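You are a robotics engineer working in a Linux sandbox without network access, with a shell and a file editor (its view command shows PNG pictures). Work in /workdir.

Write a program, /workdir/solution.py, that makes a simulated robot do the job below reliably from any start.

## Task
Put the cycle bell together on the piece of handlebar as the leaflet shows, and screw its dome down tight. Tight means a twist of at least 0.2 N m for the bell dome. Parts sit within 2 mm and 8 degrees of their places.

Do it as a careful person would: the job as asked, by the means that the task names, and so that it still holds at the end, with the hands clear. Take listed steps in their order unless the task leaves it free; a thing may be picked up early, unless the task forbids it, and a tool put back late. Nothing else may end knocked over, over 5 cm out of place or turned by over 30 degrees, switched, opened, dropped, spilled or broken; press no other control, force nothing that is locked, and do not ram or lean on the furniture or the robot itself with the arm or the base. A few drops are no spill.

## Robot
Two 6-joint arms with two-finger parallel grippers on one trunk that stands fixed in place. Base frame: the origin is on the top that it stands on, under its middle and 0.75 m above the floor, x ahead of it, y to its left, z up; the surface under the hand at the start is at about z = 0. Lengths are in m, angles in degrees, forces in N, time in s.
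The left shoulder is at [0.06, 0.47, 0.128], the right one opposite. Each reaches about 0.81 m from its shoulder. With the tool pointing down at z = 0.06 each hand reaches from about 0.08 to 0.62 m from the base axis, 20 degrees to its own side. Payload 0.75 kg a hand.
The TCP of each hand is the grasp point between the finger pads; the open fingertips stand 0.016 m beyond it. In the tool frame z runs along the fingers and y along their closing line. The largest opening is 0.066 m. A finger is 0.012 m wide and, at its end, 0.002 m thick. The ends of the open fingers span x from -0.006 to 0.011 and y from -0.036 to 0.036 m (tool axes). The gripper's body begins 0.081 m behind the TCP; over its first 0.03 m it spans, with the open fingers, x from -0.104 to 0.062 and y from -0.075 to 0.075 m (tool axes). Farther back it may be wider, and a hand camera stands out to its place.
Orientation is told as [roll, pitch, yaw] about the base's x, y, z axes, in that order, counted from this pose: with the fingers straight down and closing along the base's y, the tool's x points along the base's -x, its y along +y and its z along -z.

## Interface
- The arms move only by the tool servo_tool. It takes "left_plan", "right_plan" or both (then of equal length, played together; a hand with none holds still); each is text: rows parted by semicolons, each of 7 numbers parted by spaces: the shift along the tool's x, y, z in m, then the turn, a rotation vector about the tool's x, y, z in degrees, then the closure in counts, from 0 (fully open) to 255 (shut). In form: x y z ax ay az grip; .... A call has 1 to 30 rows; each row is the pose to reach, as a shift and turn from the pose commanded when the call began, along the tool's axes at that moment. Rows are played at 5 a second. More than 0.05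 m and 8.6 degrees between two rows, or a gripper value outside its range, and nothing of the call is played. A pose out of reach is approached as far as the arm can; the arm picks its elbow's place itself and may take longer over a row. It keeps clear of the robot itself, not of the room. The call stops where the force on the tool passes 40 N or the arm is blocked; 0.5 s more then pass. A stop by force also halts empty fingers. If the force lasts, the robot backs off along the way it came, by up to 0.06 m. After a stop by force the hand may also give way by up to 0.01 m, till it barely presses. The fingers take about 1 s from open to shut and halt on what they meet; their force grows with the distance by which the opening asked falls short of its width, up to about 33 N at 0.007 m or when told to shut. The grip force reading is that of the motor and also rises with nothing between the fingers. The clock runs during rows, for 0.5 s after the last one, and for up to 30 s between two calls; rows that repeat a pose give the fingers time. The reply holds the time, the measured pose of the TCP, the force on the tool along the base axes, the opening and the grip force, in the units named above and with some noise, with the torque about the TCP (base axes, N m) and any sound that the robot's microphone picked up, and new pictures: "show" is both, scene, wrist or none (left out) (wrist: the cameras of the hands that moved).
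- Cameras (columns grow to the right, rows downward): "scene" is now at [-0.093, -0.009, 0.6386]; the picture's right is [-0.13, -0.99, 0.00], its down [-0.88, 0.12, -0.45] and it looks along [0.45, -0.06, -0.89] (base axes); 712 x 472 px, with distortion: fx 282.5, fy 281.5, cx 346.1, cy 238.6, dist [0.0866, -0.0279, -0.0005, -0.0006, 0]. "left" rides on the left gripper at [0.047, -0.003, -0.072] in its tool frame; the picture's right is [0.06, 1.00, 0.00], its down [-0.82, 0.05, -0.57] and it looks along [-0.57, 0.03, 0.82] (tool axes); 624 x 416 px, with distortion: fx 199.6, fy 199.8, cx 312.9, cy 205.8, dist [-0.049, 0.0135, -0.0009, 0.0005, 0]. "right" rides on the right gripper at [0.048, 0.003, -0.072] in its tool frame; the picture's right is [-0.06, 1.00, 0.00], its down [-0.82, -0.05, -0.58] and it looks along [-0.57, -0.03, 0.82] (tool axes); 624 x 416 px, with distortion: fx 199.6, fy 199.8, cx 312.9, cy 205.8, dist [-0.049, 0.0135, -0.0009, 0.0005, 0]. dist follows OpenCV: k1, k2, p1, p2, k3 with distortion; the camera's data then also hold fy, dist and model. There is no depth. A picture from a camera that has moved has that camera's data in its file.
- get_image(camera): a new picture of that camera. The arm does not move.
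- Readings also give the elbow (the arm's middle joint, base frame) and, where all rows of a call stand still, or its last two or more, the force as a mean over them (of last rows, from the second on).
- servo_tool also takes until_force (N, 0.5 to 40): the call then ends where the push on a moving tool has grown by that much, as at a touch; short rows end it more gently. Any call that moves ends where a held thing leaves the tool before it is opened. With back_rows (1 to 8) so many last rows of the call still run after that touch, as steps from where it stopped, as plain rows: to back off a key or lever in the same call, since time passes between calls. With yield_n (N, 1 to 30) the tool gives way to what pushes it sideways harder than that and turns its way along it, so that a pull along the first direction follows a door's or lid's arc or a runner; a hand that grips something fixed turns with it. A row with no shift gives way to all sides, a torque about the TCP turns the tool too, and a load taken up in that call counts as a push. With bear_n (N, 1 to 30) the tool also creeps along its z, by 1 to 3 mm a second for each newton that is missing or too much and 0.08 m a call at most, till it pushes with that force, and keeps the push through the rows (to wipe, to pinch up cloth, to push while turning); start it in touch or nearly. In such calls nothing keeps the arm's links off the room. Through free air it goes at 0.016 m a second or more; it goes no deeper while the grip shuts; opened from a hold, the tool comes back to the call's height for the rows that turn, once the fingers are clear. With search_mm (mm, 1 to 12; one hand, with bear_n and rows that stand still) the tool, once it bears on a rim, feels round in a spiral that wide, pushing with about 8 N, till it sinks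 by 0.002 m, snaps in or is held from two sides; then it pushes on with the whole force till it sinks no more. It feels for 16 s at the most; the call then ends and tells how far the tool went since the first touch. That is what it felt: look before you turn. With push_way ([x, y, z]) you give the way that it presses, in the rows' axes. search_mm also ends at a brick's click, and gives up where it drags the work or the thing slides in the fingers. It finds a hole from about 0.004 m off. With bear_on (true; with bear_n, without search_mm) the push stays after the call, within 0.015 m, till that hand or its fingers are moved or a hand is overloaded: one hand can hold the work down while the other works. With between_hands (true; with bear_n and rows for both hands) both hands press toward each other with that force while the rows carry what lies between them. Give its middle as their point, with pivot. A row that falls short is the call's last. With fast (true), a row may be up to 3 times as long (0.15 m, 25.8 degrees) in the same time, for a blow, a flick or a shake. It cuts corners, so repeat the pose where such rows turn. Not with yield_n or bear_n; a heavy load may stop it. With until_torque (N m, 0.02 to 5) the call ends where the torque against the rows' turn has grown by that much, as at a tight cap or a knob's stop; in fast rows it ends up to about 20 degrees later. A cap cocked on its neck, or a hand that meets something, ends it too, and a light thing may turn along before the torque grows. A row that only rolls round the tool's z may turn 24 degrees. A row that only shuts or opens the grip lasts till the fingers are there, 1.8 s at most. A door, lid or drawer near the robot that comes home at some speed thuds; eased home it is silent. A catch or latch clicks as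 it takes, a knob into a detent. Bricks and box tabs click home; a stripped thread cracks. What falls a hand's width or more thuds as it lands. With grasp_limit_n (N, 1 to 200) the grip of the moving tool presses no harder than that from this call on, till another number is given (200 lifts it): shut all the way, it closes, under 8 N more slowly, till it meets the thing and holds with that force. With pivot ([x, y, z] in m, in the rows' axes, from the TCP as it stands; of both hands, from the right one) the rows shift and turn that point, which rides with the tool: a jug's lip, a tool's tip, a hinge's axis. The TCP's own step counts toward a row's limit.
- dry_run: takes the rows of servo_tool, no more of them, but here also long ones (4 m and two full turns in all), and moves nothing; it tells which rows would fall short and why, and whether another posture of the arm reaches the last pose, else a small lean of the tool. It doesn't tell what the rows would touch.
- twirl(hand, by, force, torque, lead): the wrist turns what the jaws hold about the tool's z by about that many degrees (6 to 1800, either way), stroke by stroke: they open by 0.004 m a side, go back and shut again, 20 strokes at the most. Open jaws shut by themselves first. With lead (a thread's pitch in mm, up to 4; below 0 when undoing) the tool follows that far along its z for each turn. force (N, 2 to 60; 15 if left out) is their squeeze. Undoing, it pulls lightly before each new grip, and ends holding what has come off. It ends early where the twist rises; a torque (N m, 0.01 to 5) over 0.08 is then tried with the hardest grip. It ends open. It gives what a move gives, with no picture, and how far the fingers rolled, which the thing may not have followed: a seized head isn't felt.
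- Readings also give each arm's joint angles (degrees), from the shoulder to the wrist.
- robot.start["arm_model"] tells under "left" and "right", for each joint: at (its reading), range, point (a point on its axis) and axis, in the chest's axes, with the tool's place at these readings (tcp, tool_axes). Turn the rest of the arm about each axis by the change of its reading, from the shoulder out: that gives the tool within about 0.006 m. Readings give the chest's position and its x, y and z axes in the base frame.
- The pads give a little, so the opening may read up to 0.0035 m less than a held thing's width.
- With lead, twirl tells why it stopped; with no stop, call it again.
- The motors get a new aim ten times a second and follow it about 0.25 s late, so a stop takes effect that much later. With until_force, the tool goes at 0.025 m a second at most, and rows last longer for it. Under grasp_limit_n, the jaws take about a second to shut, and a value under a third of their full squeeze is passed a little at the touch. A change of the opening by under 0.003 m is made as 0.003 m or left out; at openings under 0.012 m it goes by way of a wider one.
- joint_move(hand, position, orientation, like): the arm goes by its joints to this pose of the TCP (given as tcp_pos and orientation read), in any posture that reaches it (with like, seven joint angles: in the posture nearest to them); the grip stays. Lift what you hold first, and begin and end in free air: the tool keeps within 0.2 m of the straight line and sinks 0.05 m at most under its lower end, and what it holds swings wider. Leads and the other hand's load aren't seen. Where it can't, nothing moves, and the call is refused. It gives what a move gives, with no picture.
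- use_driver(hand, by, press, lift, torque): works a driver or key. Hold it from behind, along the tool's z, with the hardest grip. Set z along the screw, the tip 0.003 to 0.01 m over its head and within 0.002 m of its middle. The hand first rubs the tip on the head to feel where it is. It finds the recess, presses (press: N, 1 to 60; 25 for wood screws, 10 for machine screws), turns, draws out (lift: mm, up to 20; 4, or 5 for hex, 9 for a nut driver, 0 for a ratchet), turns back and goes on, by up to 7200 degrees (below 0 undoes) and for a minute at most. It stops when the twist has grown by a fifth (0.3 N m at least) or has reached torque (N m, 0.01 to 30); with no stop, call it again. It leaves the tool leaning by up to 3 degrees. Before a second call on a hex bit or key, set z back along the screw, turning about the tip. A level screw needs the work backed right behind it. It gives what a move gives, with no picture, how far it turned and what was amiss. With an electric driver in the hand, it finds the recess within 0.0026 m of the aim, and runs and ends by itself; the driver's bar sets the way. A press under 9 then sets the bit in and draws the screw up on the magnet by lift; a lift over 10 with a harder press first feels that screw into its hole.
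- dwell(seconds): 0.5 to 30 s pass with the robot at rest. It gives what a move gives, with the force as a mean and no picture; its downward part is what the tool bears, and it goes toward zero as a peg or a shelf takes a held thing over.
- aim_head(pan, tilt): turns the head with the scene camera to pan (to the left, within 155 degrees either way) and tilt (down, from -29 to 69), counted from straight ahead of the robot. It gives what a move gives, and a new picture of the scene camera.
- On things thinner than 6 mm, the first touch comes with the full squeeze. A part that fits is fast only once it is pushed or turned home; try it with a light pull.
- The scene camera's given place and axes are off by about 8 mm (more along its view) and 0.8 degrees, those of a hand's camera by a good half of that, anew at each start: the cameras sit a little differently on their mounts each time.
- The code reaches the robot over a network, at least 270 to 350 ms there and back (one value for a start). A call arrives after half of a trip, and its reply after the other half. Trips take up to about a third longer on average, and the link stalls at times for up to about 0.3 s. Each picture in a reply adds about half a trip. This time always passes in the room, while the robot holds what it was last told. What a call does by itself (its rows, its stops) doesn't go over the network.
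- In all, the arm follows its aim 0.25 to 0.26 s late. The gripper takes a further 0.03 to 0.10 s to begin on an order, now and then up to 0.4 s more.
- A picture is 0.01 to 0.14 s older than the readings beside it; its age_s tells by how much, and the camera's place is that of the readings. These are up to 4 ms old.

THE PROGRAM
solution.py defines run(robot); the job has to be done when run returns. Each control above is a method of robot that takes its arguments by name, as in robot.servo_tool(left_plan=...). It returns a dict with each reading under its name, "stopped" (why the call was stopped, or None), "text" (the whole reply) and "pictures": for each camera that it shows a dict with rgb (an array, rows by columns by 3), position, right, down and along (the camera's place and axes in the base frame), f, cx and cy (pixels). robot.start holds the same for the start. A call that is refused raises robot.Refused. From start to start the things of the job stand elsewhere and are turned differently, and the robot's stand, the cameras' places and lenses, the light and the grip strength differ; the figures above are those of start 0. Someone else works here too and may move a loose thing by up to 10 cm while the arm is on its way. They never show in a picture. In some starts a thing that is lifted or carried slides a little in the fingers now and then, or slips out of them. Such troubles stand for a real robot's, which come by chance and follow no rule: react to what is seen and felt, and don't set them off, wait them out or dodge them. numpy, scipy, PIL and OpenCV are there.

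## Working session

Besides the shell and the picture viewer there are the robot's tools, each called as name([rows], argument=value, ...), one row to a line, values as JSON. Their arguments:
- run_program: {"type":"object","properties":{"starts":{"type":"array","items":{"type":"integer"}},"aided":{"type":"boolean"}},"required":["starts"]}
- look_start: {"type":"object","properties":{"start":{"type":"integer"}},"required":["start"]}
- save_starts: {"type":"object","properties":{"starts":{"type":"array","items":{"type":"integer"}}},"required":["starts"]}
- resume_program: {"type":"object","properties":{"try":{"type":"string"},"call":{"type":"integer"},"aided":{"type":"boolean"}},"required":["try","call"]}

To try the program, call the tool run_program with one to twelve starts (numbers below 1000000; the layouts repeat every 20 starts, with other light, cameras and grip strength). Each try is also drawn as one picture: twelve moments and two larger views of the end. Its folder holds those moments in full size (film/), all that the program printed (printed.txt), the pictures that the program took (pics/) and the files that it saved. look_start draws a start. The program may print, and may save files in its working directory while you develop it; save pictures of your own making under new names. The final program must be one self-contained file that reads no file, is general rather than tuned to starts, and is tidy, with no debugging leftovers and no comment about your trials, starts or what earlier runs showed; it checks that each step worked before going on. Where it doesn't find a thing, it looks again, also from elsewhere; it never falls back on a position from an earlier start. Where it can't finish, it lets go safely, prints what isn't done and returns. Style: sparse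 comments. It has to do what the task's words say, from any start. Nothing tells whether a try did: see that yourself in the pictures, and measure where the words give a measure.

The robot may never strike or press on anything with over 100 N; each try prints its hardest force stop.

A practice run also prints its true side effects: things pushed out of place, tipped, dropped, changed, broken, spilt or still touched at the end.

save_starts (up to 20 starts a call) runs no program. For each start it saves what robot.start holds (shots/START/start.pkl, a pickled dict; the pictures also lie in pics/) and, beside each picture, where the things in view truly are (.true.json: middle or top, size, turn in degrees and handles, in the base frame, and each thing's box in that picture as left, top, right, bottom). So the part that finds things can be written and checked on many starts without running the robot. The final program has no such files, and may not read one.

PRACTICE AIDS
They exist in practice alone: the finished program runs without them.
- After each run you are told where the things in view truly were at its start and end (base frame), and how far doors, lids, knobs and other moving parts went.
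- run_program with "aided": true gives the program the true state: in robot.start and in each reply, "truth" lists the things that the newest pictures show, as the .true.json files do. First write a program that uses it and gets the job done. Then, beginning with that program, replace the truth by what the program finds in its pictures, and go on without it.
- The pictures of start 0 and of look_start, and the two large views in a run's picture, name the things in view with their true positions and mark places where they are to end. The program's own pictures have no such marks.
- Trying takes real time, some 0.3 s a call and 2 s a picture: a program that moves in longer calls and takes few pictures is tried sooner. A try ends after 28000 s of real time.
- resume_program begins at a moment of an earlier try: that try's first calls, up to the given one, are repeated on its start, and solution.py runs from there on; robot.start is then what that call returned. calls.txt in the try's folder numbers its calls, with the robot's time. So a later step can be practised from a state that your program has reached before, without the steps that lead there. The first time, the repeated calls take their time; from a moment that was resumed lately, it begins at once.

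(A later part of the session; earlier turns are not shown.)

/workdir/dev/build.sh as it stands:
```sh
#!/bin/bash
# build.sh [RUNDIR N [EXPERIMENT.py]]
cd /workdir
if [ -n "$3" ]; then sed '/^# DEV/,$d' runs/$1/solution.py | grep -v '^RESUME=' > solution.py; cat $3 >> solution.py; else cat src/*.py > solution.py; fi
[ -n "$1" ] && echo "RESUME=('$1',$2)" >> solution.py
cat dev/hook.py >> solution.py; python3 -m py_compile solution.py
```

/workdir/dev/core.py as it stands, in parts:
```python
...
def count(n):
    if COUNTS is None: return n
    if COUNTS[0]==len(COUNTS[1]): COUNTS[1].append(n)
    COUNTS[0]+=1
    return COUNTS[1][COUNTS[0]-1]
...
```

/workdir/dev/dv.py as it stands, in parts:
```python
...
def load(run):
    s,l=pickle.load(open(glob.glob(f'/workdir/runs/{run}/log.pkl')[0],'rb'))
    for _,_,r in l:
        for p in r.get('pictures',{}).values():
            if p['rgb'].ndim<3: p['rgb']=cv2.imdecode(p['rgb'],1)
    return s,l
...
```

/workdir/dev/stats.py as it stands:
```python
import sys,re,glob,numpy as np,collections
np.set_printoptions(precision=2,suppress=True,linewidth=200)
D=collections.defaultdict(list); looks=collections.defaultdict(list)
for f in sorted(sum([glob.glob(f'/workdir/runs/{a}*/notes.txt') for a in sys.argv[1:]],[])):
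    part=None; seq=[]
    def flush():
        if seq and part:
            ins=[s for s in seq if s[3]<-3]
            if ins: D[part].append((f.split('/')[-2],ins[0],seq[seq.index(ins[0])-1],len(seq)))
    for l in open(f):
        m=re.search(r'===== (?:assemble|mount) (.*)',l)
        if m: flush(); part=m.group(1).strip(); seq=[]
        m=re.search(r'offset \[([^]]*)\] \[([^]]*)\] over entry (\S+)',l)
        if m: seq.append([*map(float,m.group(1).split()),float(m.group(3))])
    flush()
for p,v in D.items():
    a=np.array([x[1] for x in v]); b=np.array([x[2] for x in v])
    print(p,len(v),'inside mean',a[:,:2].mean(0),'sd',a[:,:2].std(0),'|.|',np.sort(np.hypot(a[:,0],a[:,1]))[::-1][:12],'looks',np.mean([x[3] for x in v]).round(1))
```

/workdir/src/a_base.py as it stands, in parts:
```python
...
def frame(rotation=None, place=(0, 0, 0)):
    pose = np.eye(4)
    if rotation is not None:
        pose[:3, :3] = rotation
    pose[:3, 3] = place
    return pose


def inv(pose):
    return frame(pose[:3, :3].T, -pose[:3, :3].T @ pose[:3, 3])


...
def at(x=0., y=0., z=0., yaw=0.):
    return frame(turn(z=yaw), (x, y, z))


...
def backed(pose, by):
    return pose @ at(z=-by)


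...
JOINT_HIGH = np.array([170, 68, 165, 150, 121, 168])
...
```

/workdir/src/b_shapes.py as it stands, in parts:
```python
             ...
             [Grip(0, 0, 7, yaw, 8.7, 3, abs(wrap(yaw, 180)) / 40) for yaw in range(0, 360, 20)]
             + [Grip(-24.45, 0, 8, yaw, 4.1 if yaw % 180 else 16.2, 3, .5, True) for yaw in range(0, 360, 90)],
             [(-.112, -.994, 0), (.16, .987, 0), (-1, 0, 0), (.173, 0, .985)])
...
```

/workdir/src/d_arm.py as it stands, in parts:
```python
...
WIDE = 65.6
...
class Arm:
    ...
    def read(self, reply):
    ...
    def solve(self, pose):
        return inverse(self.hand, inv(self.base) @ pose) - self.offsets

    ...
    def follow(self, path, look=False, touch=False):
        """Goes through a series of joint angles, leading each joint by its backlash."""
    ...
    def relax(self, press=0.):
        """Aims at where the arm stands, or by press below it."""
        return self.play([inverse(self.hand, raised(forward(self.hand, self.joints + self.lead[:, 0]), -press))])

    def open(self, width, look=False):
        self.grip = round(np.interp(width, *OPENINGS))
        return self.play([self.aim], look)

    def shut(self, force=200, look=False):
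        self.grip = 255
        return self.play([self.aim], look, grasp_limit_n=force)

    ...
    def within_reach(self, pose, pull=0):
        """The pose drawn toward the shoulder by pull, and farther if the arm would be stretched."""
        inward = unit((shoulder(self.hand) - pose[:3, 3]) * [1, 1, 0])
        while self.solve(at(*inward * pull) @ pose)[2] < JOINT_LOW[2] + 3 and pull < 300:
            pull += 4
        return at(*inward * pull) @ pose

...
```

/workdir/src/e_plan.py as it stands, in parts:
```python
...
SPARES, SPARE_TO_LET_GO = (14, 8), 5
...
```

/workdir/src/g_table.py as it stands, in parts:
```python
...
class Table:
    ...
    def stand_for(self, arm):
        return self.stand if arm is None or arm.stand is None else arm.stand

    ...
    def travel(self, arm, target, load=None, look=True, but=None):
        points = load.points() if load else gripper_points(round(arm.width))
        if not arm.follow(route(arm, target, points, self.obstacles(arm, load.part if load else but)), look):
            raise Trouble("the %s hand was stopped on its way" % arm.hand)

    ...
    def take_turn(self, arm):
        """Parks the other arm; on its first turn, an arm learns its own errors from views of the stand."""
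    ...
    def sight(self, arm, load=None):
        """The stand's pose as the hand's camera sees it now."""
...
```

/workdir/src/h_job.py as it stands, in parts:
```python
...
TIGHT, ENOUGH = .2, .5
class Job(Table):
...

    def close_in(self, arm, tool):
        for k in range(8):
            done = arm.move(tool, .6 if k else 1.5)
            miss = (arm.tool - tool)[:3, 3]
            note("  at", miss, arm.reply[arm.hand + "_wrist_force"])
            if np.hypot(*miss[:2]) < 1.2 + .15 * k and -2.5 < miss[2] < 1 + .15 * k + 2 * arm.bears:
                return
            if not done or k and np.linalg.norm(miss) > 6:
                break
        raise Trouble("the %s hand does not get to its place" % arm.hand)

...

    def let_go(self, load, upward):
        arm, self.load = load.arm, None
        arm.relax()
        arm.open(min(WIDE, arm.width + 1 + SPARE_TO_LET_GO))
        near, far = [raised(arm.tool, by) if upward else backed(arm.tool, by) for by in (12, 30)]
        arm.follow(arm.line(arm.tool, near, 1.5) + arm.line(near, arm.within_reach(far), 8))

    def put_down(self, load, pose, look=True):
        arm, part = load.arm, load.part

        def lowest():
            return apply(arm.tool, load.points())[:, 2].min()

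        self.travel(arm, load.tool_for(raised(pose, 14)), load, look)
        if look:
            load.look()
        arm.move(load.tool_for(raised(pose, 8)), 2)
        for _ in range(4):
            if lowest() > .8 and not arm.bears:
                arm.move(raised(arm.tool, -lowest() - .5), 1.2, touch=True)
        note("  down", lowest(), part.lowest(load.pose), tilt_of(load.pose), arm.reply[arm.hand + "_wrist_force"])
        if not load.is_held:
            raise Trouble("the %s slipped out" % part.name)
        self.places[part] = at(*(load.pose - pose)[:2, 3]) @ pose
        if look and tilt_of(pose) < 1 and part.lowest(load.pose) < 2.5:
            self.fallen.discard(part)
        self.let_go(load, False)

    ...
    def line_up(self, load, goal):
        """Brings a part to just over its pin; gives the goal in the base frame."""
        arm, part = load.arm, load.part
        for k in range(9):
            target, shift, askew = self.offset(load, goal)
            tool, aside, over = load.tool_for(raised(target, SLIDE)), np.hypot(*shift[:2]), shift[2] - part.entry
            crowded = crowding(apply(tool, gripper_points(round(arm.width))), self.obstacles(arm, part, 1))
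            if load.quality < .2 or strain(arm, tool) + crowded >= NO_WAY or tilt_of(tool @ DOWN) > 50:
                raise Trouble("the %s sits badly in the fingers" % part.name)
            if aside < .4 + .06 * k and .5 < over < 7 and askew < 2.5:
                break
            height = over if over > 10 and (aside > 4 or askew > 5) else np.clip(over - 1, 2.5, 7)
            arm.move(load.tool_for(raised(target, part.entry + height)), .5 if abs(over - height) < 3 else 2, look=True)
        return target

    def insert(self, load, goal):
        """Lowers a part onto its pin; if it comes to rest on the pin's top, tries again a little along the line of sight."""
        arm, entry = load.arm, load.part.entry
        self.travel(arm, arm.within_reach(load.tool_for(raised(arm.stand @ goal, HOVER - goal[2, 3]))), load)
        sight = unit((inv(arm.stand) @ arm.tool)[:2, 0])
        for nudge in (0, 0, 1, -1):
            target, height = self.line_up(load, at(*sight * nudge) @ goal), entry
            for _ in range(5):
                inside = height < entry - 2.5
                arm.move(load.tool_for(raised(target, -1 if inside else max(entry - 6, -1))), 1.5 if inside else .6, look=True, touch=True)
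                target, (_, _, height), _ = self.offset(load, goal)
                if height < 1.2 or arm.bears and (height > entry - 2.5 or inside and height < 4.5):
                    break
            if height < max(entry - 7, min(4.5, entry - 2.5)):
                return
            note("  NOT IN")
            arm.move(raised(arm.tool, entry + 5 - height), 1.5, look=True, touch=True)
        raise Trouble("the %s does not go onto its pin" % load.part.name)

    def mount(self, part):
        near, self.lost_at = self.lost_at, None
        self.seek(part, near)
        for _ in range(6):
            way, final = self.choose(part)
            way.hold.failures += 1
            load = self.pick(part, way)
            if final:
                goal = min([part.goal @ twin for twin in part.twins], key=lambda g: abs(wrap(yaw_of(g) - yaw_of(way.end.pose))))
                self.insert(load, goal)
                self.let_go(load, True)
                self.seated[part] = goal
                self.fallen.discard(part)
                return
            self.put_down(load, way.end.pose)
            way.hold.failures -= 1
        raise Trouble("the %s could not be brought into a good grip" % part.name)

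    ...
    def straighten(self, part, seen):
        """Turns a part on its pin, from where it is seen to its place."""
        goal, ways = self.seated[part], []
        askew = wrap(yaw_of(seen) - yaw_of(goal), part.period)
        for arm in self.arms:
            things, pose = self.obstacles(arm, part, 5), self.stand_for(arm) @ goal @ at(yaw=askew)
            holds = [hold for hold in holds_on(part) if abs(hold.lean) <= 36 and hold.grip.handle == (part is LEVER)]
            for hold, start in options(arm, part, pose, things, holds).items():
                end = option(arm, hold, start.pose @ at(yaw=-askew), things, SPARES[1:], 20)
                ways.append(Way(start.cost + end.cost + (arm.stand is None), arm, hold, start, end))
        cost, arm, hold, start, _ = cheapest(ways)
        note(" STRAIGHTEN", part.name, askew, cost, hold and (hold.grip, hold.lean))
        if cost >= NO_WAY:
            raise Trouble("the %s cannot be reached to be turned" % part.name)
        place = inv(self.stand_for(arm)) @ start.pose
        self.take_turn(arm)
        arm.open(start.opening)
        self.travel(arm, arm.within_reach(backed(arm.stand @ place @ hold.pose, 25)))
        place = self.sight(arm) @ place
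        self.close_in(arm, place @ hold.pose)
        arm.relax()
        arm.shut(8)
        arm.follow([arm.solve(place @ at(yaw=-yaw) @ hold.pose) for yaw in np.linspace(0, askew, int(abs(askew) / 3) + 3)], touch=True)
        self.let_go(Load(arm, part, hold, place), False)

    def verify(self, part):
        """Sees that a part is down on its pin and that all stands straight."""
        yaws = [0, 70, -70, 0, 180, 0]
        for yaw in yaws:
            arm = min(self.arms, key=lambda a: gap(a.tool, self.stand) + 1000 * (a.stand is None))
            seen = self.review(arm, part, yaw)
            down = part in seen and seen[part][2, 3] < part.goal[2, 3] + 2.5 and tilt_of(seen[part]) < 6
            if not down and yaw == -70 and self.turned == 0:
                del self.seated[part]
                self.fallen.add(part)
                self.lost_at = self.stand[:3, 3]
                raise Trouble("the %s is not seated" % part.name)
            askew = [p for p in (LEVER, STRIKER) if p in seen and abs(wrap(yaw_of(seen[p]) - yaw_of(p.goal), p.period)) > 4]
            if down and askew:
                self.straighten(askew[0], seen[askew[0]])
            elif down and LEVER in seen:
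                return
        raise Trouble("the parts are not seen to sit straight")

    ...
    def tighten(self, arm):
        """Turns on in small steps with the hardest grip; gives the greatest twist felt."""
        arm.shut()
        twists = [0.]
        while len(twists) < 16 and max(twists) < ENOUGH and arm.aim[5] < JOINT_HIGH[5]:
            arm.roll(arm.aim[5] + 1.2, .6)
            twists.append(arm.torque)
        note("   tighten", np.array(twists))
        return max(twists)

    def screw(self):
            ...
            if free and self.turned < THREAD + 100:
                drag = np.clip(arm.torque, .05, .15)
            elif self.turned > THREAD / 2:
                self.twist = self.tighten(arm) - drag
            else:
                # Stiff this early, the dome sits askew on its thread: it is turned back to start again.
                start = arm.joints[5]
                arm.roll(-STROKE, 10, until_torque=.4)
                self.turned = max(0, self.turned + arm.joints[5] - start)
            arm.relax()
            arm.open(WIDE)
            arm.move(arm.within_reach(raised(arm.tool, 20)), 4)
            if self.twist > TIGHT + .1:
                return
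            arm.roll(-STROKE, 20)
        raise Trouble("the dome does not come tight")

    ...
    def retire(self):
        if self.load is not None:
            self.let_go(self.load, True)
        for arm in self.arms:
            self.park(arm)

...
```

```bash
cd /workdir && python3 - <<'E'
p='src/h_job.py'; s=open(p).read()
s=s.replace('''    def close_in(self, arm, tool):''','''    def close_in(self, arm, tool, within=1.2):''')
s=s.replace('''np.hypot(*miss[:2]) < 1.2 + .15 * k and''','''np.hypot(*miss[:2]) < within + .15 * k and''')
old=s[s.index("        place = inv(self.stand_for(arm)) @ start.pose\n"):s.index("    def verify(self")]
new='''        place = inv(self.stand_for(arm)) @ start.pose
        self.take_turn(arm)
        arm.open(start.opening)
        self.travel(arm, arm.within_reach(backed(arm.stand @ place @ hold.pose, 25)))
        arc = [place @ at(yaw=-yaw) @ hold.pose for yaw in np.linspace(0, askew, int(abs(askew) / 3) + 3)]
        stand = self.sight(arm)
        self.close_in(arm, stand @ arc[0])
        arm.shut(8)
        arm.follow([arm.solve(stand @ tool) for tool in arc], touch=True)
        # The open hand finds its place more exactly; closing there centres the part.
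        arm.open(hold.grip.width + SPARES[1], look=True)
        self.close_in(arm, self.sight(arm) @ arc[-1], .5)
        arm.shut(8)
        self.let_go(arm, False)

'''
s=s.replace(old,new)
s=s.replace('''    def let_go(self, load, upward):
        arm, self.load = load.arm, None
''','''    def let_go(self, arm, upward):
        self.load = None
''')
s=s.replace("self.let_go(load, False)","self.let_go(arm, False)").replace("self.let_go(load, True)","self.let_go(load.arm, True)").replace("self.let_go(self.load, True)","self.let_go(self.load.arm, True)")
s=s.replace('''        yaws = [0, 70, -70, 0, 180, 0]
        for yaw in yaws:
''','''        for yaw, allowed in ((0, 4.5), (70, 5), (-70, 5.5), (0, 6), (180, 6.5), (0, 7)):
''')
s=s.replace("p.period)) > 4]","p.period)) > allowed]")
# line_up / insert
s=s.replace('''"""Brings a part to just over its pin; gives the goal in the base frame."""''','''"""Brings a part to just over its pin; gives the goal in the base frame and the part's height over it."""''')
s=s.replace('''            if aside < .4 + .06 * k and .5 < over < 7 and askew < 2.5:
                break
''','''            if aside < .4 + .06 * k and .5 < over < 7 and askew < 2.5 or aside < 2 and over < -3:
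                break
''')
s=s.replace('''2, look=True)
        return target
''','''2, look=True)
        return target, shift[2]
''')
s=s.replace("target, height = self.line_up(load, at(*sight * nudge) @ goal), entry","target, height = self.line_up(load, at(*sight * nudge) @ goal)")
# tighten
s=s.replace('''        while len(twists) < 16 and max(twists) < ENOUGH and arm.aim[5] < JOINT_HIGH[5]:''','''        while len(twists) < 24 and max(twists) - .15 < twists[-1] < ENOUGH and arm.aim[5] < JOINT_HIGH[5]:''')
s=s.replace('''"""Turns on in small steps with the hardest grip; gives the greatest twist felt."""
        arm.shut()
        twists = [0.]''','''"""Turns on in small steps with the hardest grip, till it is enough or the pads slip; gives the greatest twist felt."""
        arm.shut()
        twists = [min(arm.torque, 0.)]''')
s=s.replace('''                self.turned = max(0, self.turned + arm.joints[5] - start)
            arm.relax()
            arm.open(WIDE)''','''                self.turned = max(0, self.turned + arm.joints[5] - start)
            if self.twist < TIGHT:
                arm.relax()
            arm.open(WIDE)''')
open(p,'w').write(s)
p='src/b_shapes.py'; s=open(p).read()
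s=s.replace("4.1 if yaw % 180 else 16.2, 3, .5, True)","4.1 if yaw % 180 else 16.2, 3, 4 if yaw % 180 else .5, True)")
open(p,'w').write(s)
E
dev/build.sh; grep -n "offset\|RESULT" runs/018_start146/notes.txt | head -9 | cut -c1-150
```

```text
14:[13]   stand [271.54 -65.98] -2.26 offsets [-0.    0.08  0.28 -0.6   1.19 -0.47] base [0.66 5.7 ]
27:[26]   offset [ 0.77  1.28 44.86] [-0.26  0.3   8.99] over entry 27.86 [0.8, -0.1, 1.4]
30:[27]   offset [ 0.59 -0.33 44.41] [ 0.07 -0.22  0.11] over entry 27.41 [1.5, 3.0, -0.3]
33:[28]   offset [-0.05  0.42 23.47] [-0.2  -0.05 -0.39] over entry 6.47 [-0.4, 1.3, 1.5]
36:[30]   offset [-0.56 -0.08 10.49] [-0.28 -0.1   0.28] over entry -6.51 [0.1, 0.8, 1.6]
39:[31]   offset [-0.01  0.06 -0.54] [ 0.02 -0.05  0.17] over entry -17.54 [-0.8, -1.2, 5.0]
41:[37]   RESULT thumb lever [-0.28  0.36  1.95] [ 0.6  -1.34  4.71] 0.71 172.25
46:[48]   RESULT thumb lever [ 0.12 -0.15  0.74] [ 0.9  -1.95 -4.61] 0.70 178.95
51:[60]   RESULT thumb lever [-0.16  1.02  2.27] [-1.29 -1.76 -6.66] 0.62 183.14
```

run_program(starts=[140,141,142,144,145,148,151,154,156,159], aided=true)

```text
start 140: the program ran to its end; ended at 637 s after 249 calls; force stops 0; side effects: none; picture: runs/021_start140/film.png
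truly, at the start (base frame, m): red thumb lever middle [0.385, 0.186, 0.008], turned -175.0 degrees; cream gear wheel middle [0.201, 0.15, 0.005], turned 69.0 degrees; blue gear bridge middle [0.416, -0.118, 0.003], turned -88.0 degrees; bell striker middle [0.354, -0.156, 0.011], turned -21.0 degrees; bell dome middle [0.306, 0.148, 0.015], turned -46.0 degrees; striker rest middle [0.335, -0.23, 0.01], turned -90.0 degrees; bell leaflet middle [0.644, -0.035, 0.133], turned -92.0 degrees; scrap tray middle [0.37, 0.52, 0.013], turned -90.0 degrees
truly, at the end (base frame, m): red thumb lever middle [0.351, -0.023, 0.054], turned -87.0 degrees; bell dome middle [0.375, -0.02, 0.068], turned -67.0 degrees; striker rest middle [0.335, -0.23, 0.01], turned -90.0 degrees; scrap tray middle [0.37, 0.52, 0.013], turned -90.0 degrees; new seal middle [0.28, 0.6, 0.007], turned -90.0 degrees; cracked seal middle [0.465, 0.59, 0.007], turned -90.0 degrees
The bell is together; its dome took a twist of 0.48 N m.
calls 249 pics 109 t 637.0 cpu 42

start 141: the program ran to its end; ended at 695 s after 272 calls; force stops 0; side effects: none; picture: runs/021_start141/film.png
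truly, at the start (base frame, m): red thumb lever middle [0.506, -0.051, 0.008], turned 2.0 degrees; cream gear wheel middle [0.32, 0.238, 0.005], turned 69.0 degrees; blue gear bridge middle [0.446, 0.026, 0.003], turned -48.0 degrees; bell striker middle [0.495, 0.073, 0.011], turned 44.0 degrees; bell dome middle [0.277, -0.063, 0.015], turned -24.0 degrees; striker rest middle [0.335, -0.18, 0.01], turned -90.0 degrees; bell leaflet middle [0.646, 0.118, 0.133], turned -91.0 degrees
truly, at the end (base frame, m): red thumb lever middle [0.351, 0.027, 0.054], turned -89.0 degrees; bell dome middle [0.375, 0.03, 0.068], turned -39.0 degrees; striker rest middle [0.335, -0.18, 0.01], turned -90.0 degrees; scrap tray middle [0.37, 0.57, 0.013], turned -90.0 degrees; new seal middle [0.28, 0.65, 0.007], turned -90.0 degrees; cracked seal middle [0.465, 0.64, 0.007], turned -90.0 degrees; bell leaflet middle [0.646, 0.118, 0.133], turned -91.0 degrees
Trouble: the thumb lever has moved.
The bell is together; its dome took a twist of 0.45 N m.
calls 272 pics 110 t 694.8 cpu 50

start 142: the program ran to its end; ended at 574 s after 224 calls; force stops 0; side effects: none; picture: runs/021_start142/film.png
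truly, at the start (base frame, m): red thumb lever middle [0.184, 0.078, 0.008], turned 133.0 degrees; cream gear wheel middle [0.404, 0.088, 0.005], turned -111.0 degrees; blue gear bridge middle [0.253, -0.1, 0.003], turned -110.0 degrees; bell striker middle [0.344, 0.172, 0.011], turned 21.0 degrees; bell dome middle [0.331, -0.267, 0.015], turned 38.0 degrees; striker rest middle [0.285, -0.18, 0.01], turned -90.0 degrees; bell leaflet middle [0.531, 0.069, 0.133], turned -91.0 degrees
truly, at the end (base frame, m): red thumb lever middle [0.301, 0.027, 0.054], turned -88.0 degrees; bell dome middle [0.325, 0.03, 0.068], turned -69.0 degrees; scrap tray middle [0.32, 0.57, 0.013], turned -90.0 degrees; striker rest middle [0.285, -0.18, 0.01], turned -90.0 degrees; cracked seal middle [0.415, 0.64, 0.007], turned -90.0 degrees; new seal middle [0.23, 0.65, 0.007], turned -90.0 degrees; bell leaflet middle [0.531, 0.069, 0.133], turned -91.0 degrees
Trouble: the dome has moved.
The bell is together; its dome took a twist of 0.53 N m.
calls 224 pics 95 t 573.6 cpu 46

start 144: the program ran to its end; ended at 637 s after 245 calls; force stops 0; side effects: none; picture: runs/021_start144/film.png
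truly, at the start (base frame, m): red thumb lever middle [0.274, 0.089, 0.008], turned 63.0 degrees; cream gear wheel middle [0.481, -0.018, 0.005], turned 26.0 degrees; blue gear bridge middle [0.441, -0.083, 0.003], turned -78.0 degrees; bell striker middle [0.485, 0.083, 0.011], turned 27.0 degrees; bell dome middle [0.214, -0.072, 0.015], turned 37.0 degrees; striker rest middle [0.335, -0.18, 0.01], turned -90.0 degrees; bell leaflet middle [0.644, 0.005, 0.133], turned -90.0 degrees
truly, at the end (base frame, m): red thumb lever middle [0.351, 0.027, 0.054], turned -89.0 degrees; bell dome middle [0.375, 0.03, 0.068], turned 47.0 degrees; striker rest middle [0.335, -0.18, 0.01], turned -90.0 degrees; scrap tray middle [0.37, 0.57, 0.013], turned -90.0 degrees; new seal middle [0.28, 0.65, 0.007], turned -90.0 degrees; cracked seal middle [0.465, 0.64, 0.007], turned -90.0 degrees
The bell is together; its dome took a twist of 0.46 N m.
calls 245 pics 108 t 636.4 cpu 42

start 145: the program ran to its end; ended at 603 s after 226 calls; force stops 0; side effects: none; picture: runs/021_start145/film.png
truly, at the start (base frame, m): red thumb lever middle [0.407, 0.059, 0.008], turned -5.0 degrees; cream gear wheel middle [0.24, 0.069, 0.005], turned -100.0 degrees; blue gear bridge middle [0.362, -0.058, 0.003], turned -71.0 degrees; bell striker middle [0.423, -0.075, 0.011], turned -3.0 degrees; bell dome middle [0.134, 0.086, 0.015], turned -131.0 degrees; striker rest middle [0.285, -0.18, 0.01], turned -90.0 degrees; bell leaflet middle [0.566, -0.062, 0.133], turned -91.0 degrees
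truly, at the end (base frame, m): red thumb lever middle [0.301, 0.027, 0.054], turned -88.0 degrees; bell dome middle [0.325, 0.03, 0.068], turned -113.0 degrees; scrap tray middle [0.32, 0.57, 0.013], turned -90.0 degrees; striker rest middle [0.285, -0.18, 0.01], turned -90.0 degrees; cracked seal middle [0.415, 0.64, 0.007], turned -90.0 degrees; new seal middle [0.23, 0.65, 0.007], turned -90.0 degrees; bell leaflet middle [0.566, -0.062, 0.133], turned -91.0 degrees
The bell is together; its dome took a twist of 0.56 N m.
calls 226 pics 100 t 602.5 cpu 49

start 148: the program ran to its end; ended at 737 s after 284 calls; force stops 0; side effects: none; picture: runs/021_start148/film.png
truly, at the start (base frame, m): red thumb lever middle [0.258, 0.02, 0.008], turned 115.0 degrees; cream gear wheel middle [0.475, -0.019, 0.005], turned -16.0 degrees; blue gear bridge middle [0.324, 0.011, 0.003], turned -93.0 degrees; bell striker middle [0.477, 0.025, 0.011], turned -151.0 degrees; bell dome middle [0.385, 0.163, 0.015], turned -40.0 degrees; striker rest middle [0.335, -0.18, 0.01], turned -90.0 degrees; bell leaflet middle [0.637, -0.006, 0.133], turned -88.0 degrees; scrap tray middle [0.37, 0.57, 0.013], turned -90.0 degrees
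truly, at the end (base frame, m): red thumb lever middle [0.351, 0.027, 0.054], turned -87.0 degrees; bell dome middle [0.375, 0.03, 0.068], turned -65.0 degrees; striker rest middle [0.335, -0.18, 0.01], turned -90.0 degrees; scrap tray middle [0.37, 0.57, 0.013], turned -90.0 degrees; new seal middle [0.28, 0.65, 0.007], turned -90.0 degrees; cracked seal middle [0.465, 0.64, 0.007], turned -90.0 degrees
Trouble: the gear wheel has moved.
Trouble: the left hand does not get to its place.
Trouble: the left hand does not get to its place.
The bell is together; its dome took a twist of 0.60 N m.
calls 284 pics 120 t 737.2 cpu 57

start 151: the program ran to its end; ended at 624 s after 232 calls; force stops 0; side effects: none; picture: runs/021_start151/film.png
truly, at the start (base frame, m): red thumb lever middle [0.261, 0.229, 0.008], turned -62.0 degrees; cream gear wheel middle [0.211, -0.118, 0.005], turned 39.0 degrees; blue gear bridge middle [0.285, -0.017, 0.003], turned -107.0 degrees; bell striker middle [0.172, 0.095, 0.011], turned 82.0 degrees; bell dome middle [0.021, 0.147, 0.015], turned 39.0 degrees; bell leaflet middle [0.463, 0.069, 0.133], turned -94.0 degrees; striker rest middle [0.185, -0.18, 0.01], turned -90.0 degrees; scrap tray middle [0.22, 0.57, 0.013], turned -90.0 degrees
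truly, at the end (base frame, m): red thumb lever middle [0.201, 0.027, 0.054], turned -87.0 degrees; bell dome middle [0.225, 0.03, 0.068], turned 51.0 degrees; scrap tray middle [0.22, 0.57, 0.013], turned -90.0 degrees; striker rest middle [0.185, -0.18, 0.01], turned -90.0 degrees; cracked seal middle [0.315, 0.64, 0.007], turned -90.0 degrees; bell leaflet middle [0.463, 0.069, 0.133], turned -94.0 degrees; new seal middle [0.13, 0.65, 0.007], turned -90.0 degrees; pump leaflet middle [0.489, 0.76, 0.133], turned -90.0 degrees
Trouble: the gear wheel has moved.
The bell is together; its dome took a twist of 0.49 N m.
calls 232 pics 92 t 623.9 cpu 48

start 154: the program ran to its end; ended at 615 s after 233 calls; force stops 0; side effects: none; picture: runs/021_start154/film.png
truly, at the start (base frame, m): red thumb lever middle [0.208, 0.094, 0.008], turned 70.0 degrees; cream gear wheel middle [0.259, -0.054, 0.005], turned -124.0 degrees; blue gear bridge middle [0.365, -0.125, 0.003], turned -66.0 degrees; bell striker middle [0.277, 0.08, 0.011], turned -120.0 degrees; bell dome middle [0.439, -0.05, 0.015], turned -29.0 degrees; striker rest middle [0.285, -0.28, 0.01], turned -90.0 degrees; bell leaflet middle [0.589, -0.07, 0.133], turned -90.0 degrees; scrap tray middle [0.32, 0.47, 0.013], turned -90.0 degrees
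truly, at the end (base frame, m): red thumb lever middle [0.301, -0.073, 0.054], turned -91.0 degrees; cream gear wheel middle [0.325, -0.084, 0.051], turned -150.0 degrees; blue gear bridge middle [0.316, -0.078, 0.06], turned 146.0 degrees; bell striker middle [0.325, -0.07, 0.06], turned -90.0 degrees; bell dome middle [0.325, -0.07, 0.068], turned -74.0 degrees; scrap tray middle [0.32, 0.47, 0.013], turned -90.0 degrees; striker rest middle [0.285, -0.28, 0.01], turned -90.0 degrees; cracked seal middle [0.415, 0.54, 0.007], turned -90.0 degrees; new seal middle [0.23, 0.55, 0.007], turned -90.0 degrees; bell leaflet middle [0.589, -0.07, 0.133], turned -90.0 degrees; pump leaflet middle [0.588, 0.66, 0.133], turned -90.0 degrees
The bell is together; its dome took a twist of 0.53 N m.
calls 233 pics 91 t 614.8 cpu 43

start 156: the program ran to its end; ended at 648 s after 235 calls; force stops 0; side effects: none; picture: runs/021_start156/film.png
truly, at the start (base frame, m): red thumb lever middle [0.506, -0.072, 0.008], turned -60.0 degrees; cream gear wheel middle [0.369, 0.156, 0.005], turned -79.0 degrees; blue gear bridge middle [0.3, -0.229, 0.003], turned -44.0 degrees; bell striker middle [0.168, -0.172, 0.011], turned 10.0 degrees; bell dome middle [0.143, -0.06, 0.015], turned 23.0 degrees; striker rest middle [0.335, -0.33, 0.01], turned -90.0 degrees; bell leaflet middle [0.649, -0.205, 0.133], turned -90.0 degrees
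truly, at the end (base frame, m): red thumb lever middle [0.351, -0.123, 0.054], turned -88.0 degrees; cream gear wheel middle [0.375, -0.134, 0.051], turned -8.0 degrees; blue gear bridge middle [0.366, -0.128, 0.06], turned -34.0 degrees; bell striker middle [0.375, -0.12, 0.06], turned -90.0 degrees; bell dome middle [0.375, -0.12, 0.068], turned -12.0 degrees; striker rest middle [0.335, -0.33, 0.01], turned -90.0 degrees; scrap tray middle [0.37, 0.42, 0.013], turned -90.0 degrees; new seal middle [0.28, 0.5, 0.007], turned -90.0 degrees; cracked seal middle [0.465, 0.49, 0.007], turned -90.0 degrees; bell leaflet middle [0.649, -0.205, 0.133], turned -90.0 degrees; pump leaflet middle [0.638, 0.61, 0.133], turned -90.0 degrees
Trouble: the thumb lever is not seated.
The bell is together; its dome took a twist of 0.54 N m.
calls 235 pics 103 t 647.8 cpu 65

start 159: the program ran to its end; ended at 578 s after 215 calls; force stops 0; side effects: none; picture: runs/021_start159/film.png
truly, at the start (base frame, m): red thumb lever middle [0.316, 0.211, 0.008], turned -61.0 degrees; cream gear wheel middle [0.063, 0.082, 0.005], turned -28.0 degrees; blue gear bridge middle [0.217, -0.094, 0.003], turned -45.0 degrees; bell striker middle [0.37, -0.142, 0.011], turned 34.0 degrees; bell dome middle [0.164, 0.213, 0.015], turned 149.0 degrees; bell leaflet middle [0.467, 0.108, 0.133], turned -92.0 degrees; striker rest middle [0.185, -0.18, 0.01], turned -90.0 degrees; scrap tray middle [0.22, 0.57, 0.013], turned -90.0 degrees
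truly, at the end (base frame, m): red thumb lever middle [0.201, 0.027, 0.054], turned -87.0 degrees; bell dome middle [0.225, 0.03, 0.068], turned 136.0 degrees; scrap tray middle [0.22, 0.57, 0.013], turned -90.0 degrees; striker rest middle [0.185, -0.18, 0.01], turned -90.0 degrees; bell leaflet middle [0.467, 0.108, 0.133], turned -92.0 degrees; cracked seal middle [0.315, 0.64, 0.007], turned -90.0 degrees; new seal middle [0.13, 0.65, 0.007], turned -90.0 degrees; pump leaflet middle [0.489, 0.76, 0.133], turned -90.0 degrees
The bell is together; its dome took a twist of 0.53 N m.
calls 215 pics 90 t 577.8 cpu 43
```

```bash
cd /workdir && cat > dev/check.py <<'E'
import sys,glob,pickle,re,numpy as np
N={'red thumb lever':('lev',(-24,-3,54),-90,360),'cream gear wheel':('gea',(0,-15,51),0,0),'blue gear bridge':('bri',(-9.5,-8.5,59.5),-34.4,180),'bell striker':('str',(0,0,60),90,180),'bell dome':('dom',(0,0,68),0,0)}
for d in sorted(sum([glob.glob(f'/workdir/runs/{a}*') for a in sys.argv[1:]],[])):
    s,l=pickle.load(open(d+'/log.pkl','rb')); notes=open(d+'/notes.txt').read()
    H={n:[] for n in N}
    for i,(_,_,r) in enumerate(l):
        for t in r.get('truth') or []:
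            if t['name'] in N: H[t['name']].append((i+1,np.array(t['centre'])*1000,t['yaw'],t.get('tilt',0)))
    out=d.split('/')[-1]
    if H['bell dome']:
        S=H['bell dome'][-1][1]*[1,1,0]
        for n,(k,c,y,p) in N.items():
            def err(h): return np.linalg.norm(h[1]-S-c),((h[2]-y+p/2)%p-p/2 if p else 0),h[3]
            if not H[n]: continue
            ok=[e[0]<(4 if k=='dom' else 2.1) and abs(e[1])<=8 and e[2]<8 for e in map(err,H[n])]
            since=H[n][max([j+1 for j,o in enumerate(ok) if not o]+[0])][0] if ok[-1] else -1
            first=next((H[n][j][0] for j,o in enumerate(ok) if o),-1)
            e=err(H[n][-1]); out+=' |%s %.1f %+d t%d @%d%s'%(k,*e,first,'' if since==first else '/%d'%since)
    F=max(np.linalg.norm(r[h+'_wrist_force']) for _,_,r in l for h in ('left','right') if h+'_wrist_force' in r)
    tw=re.findall(r'tighten \[([^]]*)\]',notes); tw=[max(map(float,t.split())) for t in tw]
    print(out,'F%.0f'%F,tw,*['%s:%d'%(k,notes.count(k)) for k in ('NOT IN','SLID','STRAIGHTEN','RELAY','TROUBLE','STOPPED','examined','REPLY') if notes.count(k)>(k=='STOPPED')])
E
python3 dev/check.py 018 021; python3 dev/stats.py 021; grep -h -B12 "TROUBLE" runs/021_start148/notes.txt | cut -c1-170 | tail -32
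```

```text
018_start143 |lev 0.0 +1 t3 @31 |gea 1.0 +0 t0 @57 |bri 0.9 +0 t2 @80 |str 0.0 +0 t0 @113 |dom 0.0 +0 t0 @143 F14 [0.71]
018_start146 |lev 0.0 -2 t3 @31/259 |gea 0.0 +0 t0 @287 |bri 0.9 +1 t2 @311 |str 0.0 +0 t0 @337 |dom 0.0 +0 t0 @370 F15 [0.55] STRAIGHTEN:20 TROUBLE:3
018_start147 |lev 0.0 +3 t3 @31 |gea 1.0 +0 t0 @59 |bri 0.9 +0 t2 @93 |str 0.0 +1 t0 @137 |dom 0.0 +0 t0 @162 F15 [0.52] STRAIGHTEN:1
018_start149 |lev 0.0 +1 t3 @89 |gea 0.0 +0 t1 @132 |bri 0.9 +0 t2 @164 |str 0.0 +0 t0 @194 |dom 0.0 +0 t0 @221 F17 [0.41] NOT IN:5 SLID:3 TROUBLE:2 examined:2
021_start140 |lev 0.0 +3 t3 @40 |gea 0.0 +0 t1 @83 |bri 0.9 +0 t2 @115 |str 0.0 +0 t0 @145 |dom 0.0 +0 t0 @172 F15 [0.53] NOT IN:3 SLID:2 STRAIGHTEN:1
021_start141 |lev 0.0 +1 t3 @39/41 |gea 0.0 +0 t0 @93 |bri 0.9 +0 t2 @138 |str 0.0 +0 t0 @169 |dom 0.0 +0 t0 @198 F15 [0.5] STRAIGHTEN:1 RELAY:2 TROUBLE:1
021_start142 |lev 0.0 +2 t3 @32 |gea 0.0 +0 t1 @65 |bri 0.9 +0 t2 @87 |str 0.0 +0 t0 @112 |dom 0.0 +0 t0 @149 F15 [0.58] SLID:1 TROUBLE:1
021_start144 |lev 0.0 +1 t4 @29/43 |gea 0.0 +0 t2 @83 |bri 0.9 +0 t2 @116 |str 0.0 +0 t0 @142 |dom 0.0 +0 t0 @169 F12 [0.51] NOT IN:1 SLID:2 STRAIGHTEN:1
021_start145 |lev 0.0 +2 t2 @27 |gea 1.0 +0 t0 @51 |bri 0.9 +0 t1 @104 |str 0.0 +0 t0 @134 |dom 0.0 +0 t0 @161 F13 [0.63] RELAY:2
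021_start148 |lev 0.0 +3 t3 @31 |gea 1.0 +0 t0 @79 |bri 0.9 +0 t2 @116 |str 1.0 +0 t0 @183 |dom 0.0 +0 t0 @206 F28 [0.65] NOT IN:1 SLID:2 TROUBLE:3 REPLY:1
021_start151 |lev 0.0 +3 t3 @29 |gea 0.0 +0 t0 @78 |bri 0.9 +0 t2 @106 |str 0.0 +1 t0 @134 |dom 0.0 +0 t0 @157 F13 [0.54] SLID:1 TROUBLE:1
021_start154 |lev 0.0 -1 t3 @30/39 |gea 1.0 +0 t0 @73 |bri 0.9 +0 t2 @102 |str 0.0 +0 t0 @129 |dom 0.0 +0 t0 @159 F16 [0.58] STRAIGHTEN:1
021_start156 |lev 0.0 +2 t3 @35/66 |gea 1.0 +0 t0 @102 |bri 0.9 +0 t2 @123 |str 0.0 +0 t0 @148 |dom 0.0 +0 t0 @171 F37 [0.62] TROUBLE:1 examined:1
021_start159 |lev 0.0 +3 t3 @31 |gea 0.0 +0 t1 @54 |bri 0.9 +0 t2 @86 |str 0.0 +0 t0 @125 |dom 0.0 +0 t0 @147 F16 [0.58] RELAY:2
thumb lever 11 inside mean [-0.43  0.02] sd [0.37 0.23] |.| [1.21 0.85 0.81 0.64 0.54 0.45 0.41 0.34 0.3  0.25 0.14] looks 6.5
gear wheel 10 inside mean [-0.16  0.3 ] sd [0.22 0.62] |.| [1.74 0.99 0.73 0.64 0.48 0.47 0.25 0.15 0.11 0.06] looks 6.9
gear bridge 10 inside mean [-0.05  0.16] sd [0.27 0.36] |.| [0.82 0.69 0.53 0.53 0.42 0.34 0.33 0.3  0.26 0.22] looks 8.3
striker 10 inside mean [-0.34  0.33] sd [0.35 0.39] |.| [1.01 1.   0.98 0.78 0.71 0.63 0.5  0.36 0.23 0.21] looks 6.8
dome 10 inside mean [-0.16  0.26] sd [0.2  0.43] |.| [0.86 0.69 0.6  0.54 0.52 0.5  0.49 0.45 0.42 0.39] looks 7.5
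[53]   sees gear bridge 0.95 [327.98  21.22  -0.  ] 85.18 0.00 moved 4.48
[53]   sees striker 0.58 [481.51  28.83  -0.04] 27.22 0.00 moved 3.97
[53]  plan right final 1.25 (0, 0, 6.7, 0, 18, 3.7, 0, False) lean -12 open 32 costs 0.56 0.68 [377.52  20.28]
[55]   refit [0. 0. 0.] 0.00 0.00 at [477.58 -15.48  -0.06]
[55] TROUBLE the gear wheel has moved
--
[127] ===== assemble striker
[130]   sees striker 0.45 [477.54  30.36   0.  ] 26.13 0.00 moved 0.17
[130]   sees dome 0.52 [402.76 170.55  -0.  ] -0.15 0.00 moved 21.66
[130]   sees striker rest 0.95 [ 342.38 -174.88   -0.02] 90.38 0.01 moved 12.07
[130]  plan left final 1.66 (0, 0, 17.6, 90, 41, 4, 0.25, False) lean -12 open 55 costs 0.79 0.87 [378.1   35.26]
[133]   sees striker 0.45 [480.21  32.11  -0.03] 31.55 0.00 moved 3.20
[133]  plan left final 1.65 (0, 0, 17.6, 90, 41, 4, 0.25, False) lean -12 open 55 costs 0.78 0.87 [378.1   35.26]
[135]   refit [-0.17 -0.21 -0.83] 0.19 0.42 at [480.04  31.91  -0.86]
[136]   refit [-0.09 -0.44 -0.51] -0.18 0.43 at [479.95  31.47  -1.37]
[137]   at [-2.59  0.19 -2.77] [-6.9, 7.3, 0.4]
[138]   at [-0.29 -2.46 -0.05] [-2.4, 2.0, 0.5]
[139]   at [-1.7   1.01 -7.16] [6.0, -6.5, 1.2]
[139] TROUBLE the left hand does not get to its place
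[141] ===== assemble striker
[144]   sees striker 0.46 [477.54  30.29   0.  ] 26.27 0.00 moved 3.23
[144]  plan left final 2.29 (0, 0, 17.6, 90, 41, 4, 0.25, False) lean 12 open 55 costs 1.31 0.99 [378.1   35.26]
[147]   sees striker 0.39 [480.42  32.28  -0.01] 31.34 0.00 moved 3.50
[147]   sees dome 0.37 [385.44 155.3   -0.  ] 0.22 0.00 moved 23.00
[147]  plan left final 2.97 (0, 0, 17.6, 90, 41, 4, 0.25, False) lean 12 open 55 costs 1.98 0.99 [378.1   35.26]
[149]   refit [-0.73  0.24 -0.64] 0.09 0.49 at [479.69  32.52  -0.65]
[150]   refit [-0.46  0.05 -0.69] -0.15 0.51 at [479.23  32.58  -1.34]
[151]   at [-1.93  0.24 -3.19] [1.3, -0.2, 0.9]
[152]   at [ 0.59 -2.1   1.32] [-2.0, 1.3, 0.8]
[153]   at [ 1.29 -1.51  1.17] [3.6, -4.3, 0.4]
[154]   at [-1.07  1.54 -9.98] [6.4, -6.2, 0.8]
[154] TROUBLE the left hand does not get to its place
```

```bash
cd /workdir && grep -v "sight" runs/021_start156/notes.txt | cut -c1-170 | sed -n 14,75p
```

```text
[12]   stand [ 374.88 -120.71] -2.13 offsets [-0.    0.36 -0.42 -0.48 -0.53 -0.61] base [-3.69 -1.6 ]
[15]   sees thumb lever 0.76 [509.2  -70.56   0.  ] 22.60 0.00 moved 3.78
[15]   sees gear wheel 0.85 [375.94 159.65  -0.01] 0.49 0.00 moved 4.91
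[15]   sees gear bridge 0.94 [ 295.32 -221.7    -0.03] 133.14 0.00 moved 9.85
[15]  plan right final 1.54 (0, 0, 7, 180, 8.7, 3, 0.0, False) lean 12 open 22.70 costs 0.81 0.72 [ 355.82 -122.  ]
[17]   refit [ 0.18 -0.24 -0.06] -0.05 0.84 at [509.38 -70.81  -0.05]
[18]   refit [ 0.04  0.05 -0.46] -0.13 0.77 at [509.42 -70.76  -0.52]
[19]   at [-0.17 -1.21 -0.67] [-5.5, -4.9, 0.0]
[20]   at [ 0.92  1.19 -0.15] [-1.2, -0.8, -0.6]
[21]   at [ 0.12  0.5  -2.26] [4.3, 4.5, 0.1]
[23]    held [ 0.08 -0.18  0.49  0.29 -0.71  0.56] 0.66 loose [-0.01 -0.18  0.69  0.3  -0.78  0.59] 0.65
[23]   width 7.70 30.90 miss [ 1.29 -0.15 -3.1 ]
[24]    held [-0.11 -0.06  0.05 -0.08  0.48  0.1 ] 0.54 loose [ 0.   -0.11 -0.78 -0.07  5.64 -0.04] 0.61
[25]    held [-0.11 -0.04 -0.09 -0.03  0.45 -0.12] 0.60 loose [-0.03 -0.08 -0.86 -0.06  3.89 -0.22] 0.65
[25]   offset [-0.03  0.44 46.33] [-0.12 -0.2   0.25] over entry 29.33 [0.5, 0.4, 1.6]
[26]    held [-0.14 -0.04 -0.09 -0.04  0.48 -0.19] 0.56 loose [-0.1  -0.1  -0.6  -0.17  4.19 -0.28] 0.61
[26]   offset [ 0.61 -1.02 24.02] [ 0.14 -0.07  0.24] over entry 7.02 [0.1, 0.5, 1.7]
[27]    held [-0.16 -0.04 -0.05 -0.05  0.56 -0.23] 0.58 loose [-0.13 -0.05 -0.67  0.1   4.22 -0.23] 0.62
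[27]   offset [ 0.66 -2.49 20.66] [-0.34 -0.07 -0.32] over entry 3.66 [-1.5, -1.5, 1.0]
[28]    held [-0.16 -0.05 -0.13 -0.03  0.36 -0.29] 0.55 loose [-0.14 -0.06 -0.7  -0.01  5.   -0.22] 0.59
[28]   offset [ 0.2  -0.11 18.69] [-0.27  0.2   0.06] over entry 1.69 [-2.6, -3.2, -0.6]
[29]    held [-0.19 -0.02  0.16 -0.01 -0.07 -0.19] 0.61 loose [-0.37 -0.03  0.54 -0.07 -0.12 -0.18] 0.61
[29]   offset [ 0.01  0.45 10.2 ] [ 0.14  0.41 -0.21] over entry -6.80 [0.4, 0.1, 1.9]
[30]    held [-0.22 -0.01  0.09 -0.01  0.07 -0.27] 0.54 loose [ -0.02   0.08   1.21   0.01 -11.6    0.19] 0.55
[30]   offset [-0.16  0.47  4.62] [ 0.16 -0.27  0.21] over entry -12.38 [-4.5, -3.0, 17.9]
[31]    held [-0.15 -0.02 -0.03  0.   -0.19 -0.32] 0.54 loose [  0.1    0.1    0.82   0.14 -11.49   0.2 ] 0.55
[31]   offset [-0.01  0.51  4.83] [ 0.57 -0.17 -0.09] over entry -12.17 [-6.7, -5.4, 21.4]
[32]    held [-0.15 -0.   -0.03 -0.01 -0.18 -0.35] 0.53 loose [-0.07  0.01 -1.21  0.48  5.63 -0.25] 0.53
[32]   offset [0.01 0.52 4.81] [ 0.49 -0.46  0.02] over entry -12.19 [-8.9, -8.2, 27.8]
[33]    held [-0.24 -0.02  0.06 -0.02  0.06 -0.52] 0.53 loose [  0.07   0.08   1.    -0.19 -12.58  -0.11] 0.53
[33]   offset [0.02 0.59 4.69] [ 0.51 -0.57  0.19] over entry -12.31 [-15.5, -18.4, 28.1]
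[39]   RESULT thumb lever [-0.25  0.25  3.32] [-0.07 -1.94 -0.39] 0.69 170.25
[41]   RESULT thumb lever [ 0.05 -0.39  3.02] [ 0.56 -1.82  0.54] 0.65 178.95
[44]   RESULT thumb lever [-0.03  0.62  2.7 ] [-0.93 -2.23 -1.34] 0.62 185.14
[44] TROUBLE the thumb lever is not seated
[46] ===== assemble thumb lever
[49]   sees thumb lever 0.34 [ 325.7  -115.41   26.5 ] 170.43 90.00 moved inf
[51]   sees thumb lever 0.44 [ 355.23 -123.51   48.03] -6.66 0.01 moved 30.62
[51]   sees gear wheel 0.86 [378.03 152.31  -0.02] -0.47 0.00 moved 7.63
[51]   sees dome 0.40 [148.31 -56.97  -0.02] 0.33 0.00 moved 9.68
[53]   examined 2 0.63 [ 355.6  -122.39   47.43] -7.74 0.62 47.38
[53]  plan right final 1.08 (0, 0, 7, 180, 8.7, 3, 0.0, False) lean 0 open 22.70 costs 0.84 0.24 [ 355.82 -122.  ]
[55]   refit [ 0.04 -0.09 -0.71] -0.99 0.80 at [ 355.64 -122.48   46.72]
[56]   refit [ 0.01 -0.17 -0.07] -0.14 0.75 at [ 355.64 -122.65   46.65]
[57]   at [-0.46  0.34 -0.27] [0.1, 0.7, 2.2]
[59]    held [-0.04 -0.07  0.31  0.43 -0.49  0.89] 0.54 loose [-0.08 -0.07  0.44  0.44 -0.98  0.89] 0.55
[59]   width 7.70 31.00 miss [ 0.37 -0.06 -0.16]
[60]    held [-0.22 -0.04 -0.08  0.05  0.99 -0.3 ] 0.64 loose [-0.13  0.   -0.75  0.7   3.14 -0.4 ] 0.70
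[61]    held [-0.22  0.   -0.17  0.16  1.21 -7.86] 0.70 loose [ 0.06  0.03 -0.96  0.4   2.82 -7.97] 0.69
[61]   offset [ 1.15  0.89 44.59] [ 0.17 -0.08  7.83] over entry 27.59 [0.3, 1.9, 1.6]
[62]    held [-0.26 -0.   -0.15  0.04  1.41 -7.95] 0.74 loose [-0.03  0.   -0.8   0.09  3.   -8.09] 0.75
[62]   offset [ 0.18 -0.16 44.09] [-0.17 -0.13  0.15] over entry 27.09 [1.6, 1.3, -0.9]
[63]    held [-0.23 -0.01 -0.14  0.07  1.27 -8.06] 0.74 loose [-0.05 -0.   -0.76  0.15  2.8  -8.19] 0.75
[63]   offset [ 0.06 -0.18 24.61] [-0.21  0.13 -0.16] over entry 7.61 [0.9, 0.1, 2.7]
[64]    held [-0.23  0.01 -0.08  0.01  1.12 -8.1 ] 0.75 loose [-0.07  0.   -0.74 -0.09  2.74 -8.26] 0.76
[64]   offset [-0.07  0.   22.28] [-0.08  0.19 -0.14] over entry 5.28 [2.7, 4.0, 0.0]
[65]    held [-0.42 -0.04  0.    0.05  1.3  -8.25] 0.69 loose [-0.31 -0.05 -0.55 -0.03  3.01 -8.39] 0.72
[65]   offset [-0.84 -0.1  10.37] [0.12 0.01 0.51] over entry -6.63 [0.7, 0.4, 1.0]
[66]    held [-0.17  0.01 -0.    0.09  0.66 -8.25] 0.56 loose [-0.11 -0.   -0.43  0.03  1.82 -8.44] 0.58
[66]   offset [-0.3  -0.03  0.21] [0.16 0.62 0.01] over entry -16.79 [-2.4, -1.6, 8.2]
[72]   RESULT thumb lever [-0.36  0.22  2.6 ] [ 0.98 -1.9   1.84] 0.69 170.25
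[74]   RESULT thumb lever [ 0.18 -0.19  0.95] [ 0.89 -2.33  2.72] 0.67 183.15
```

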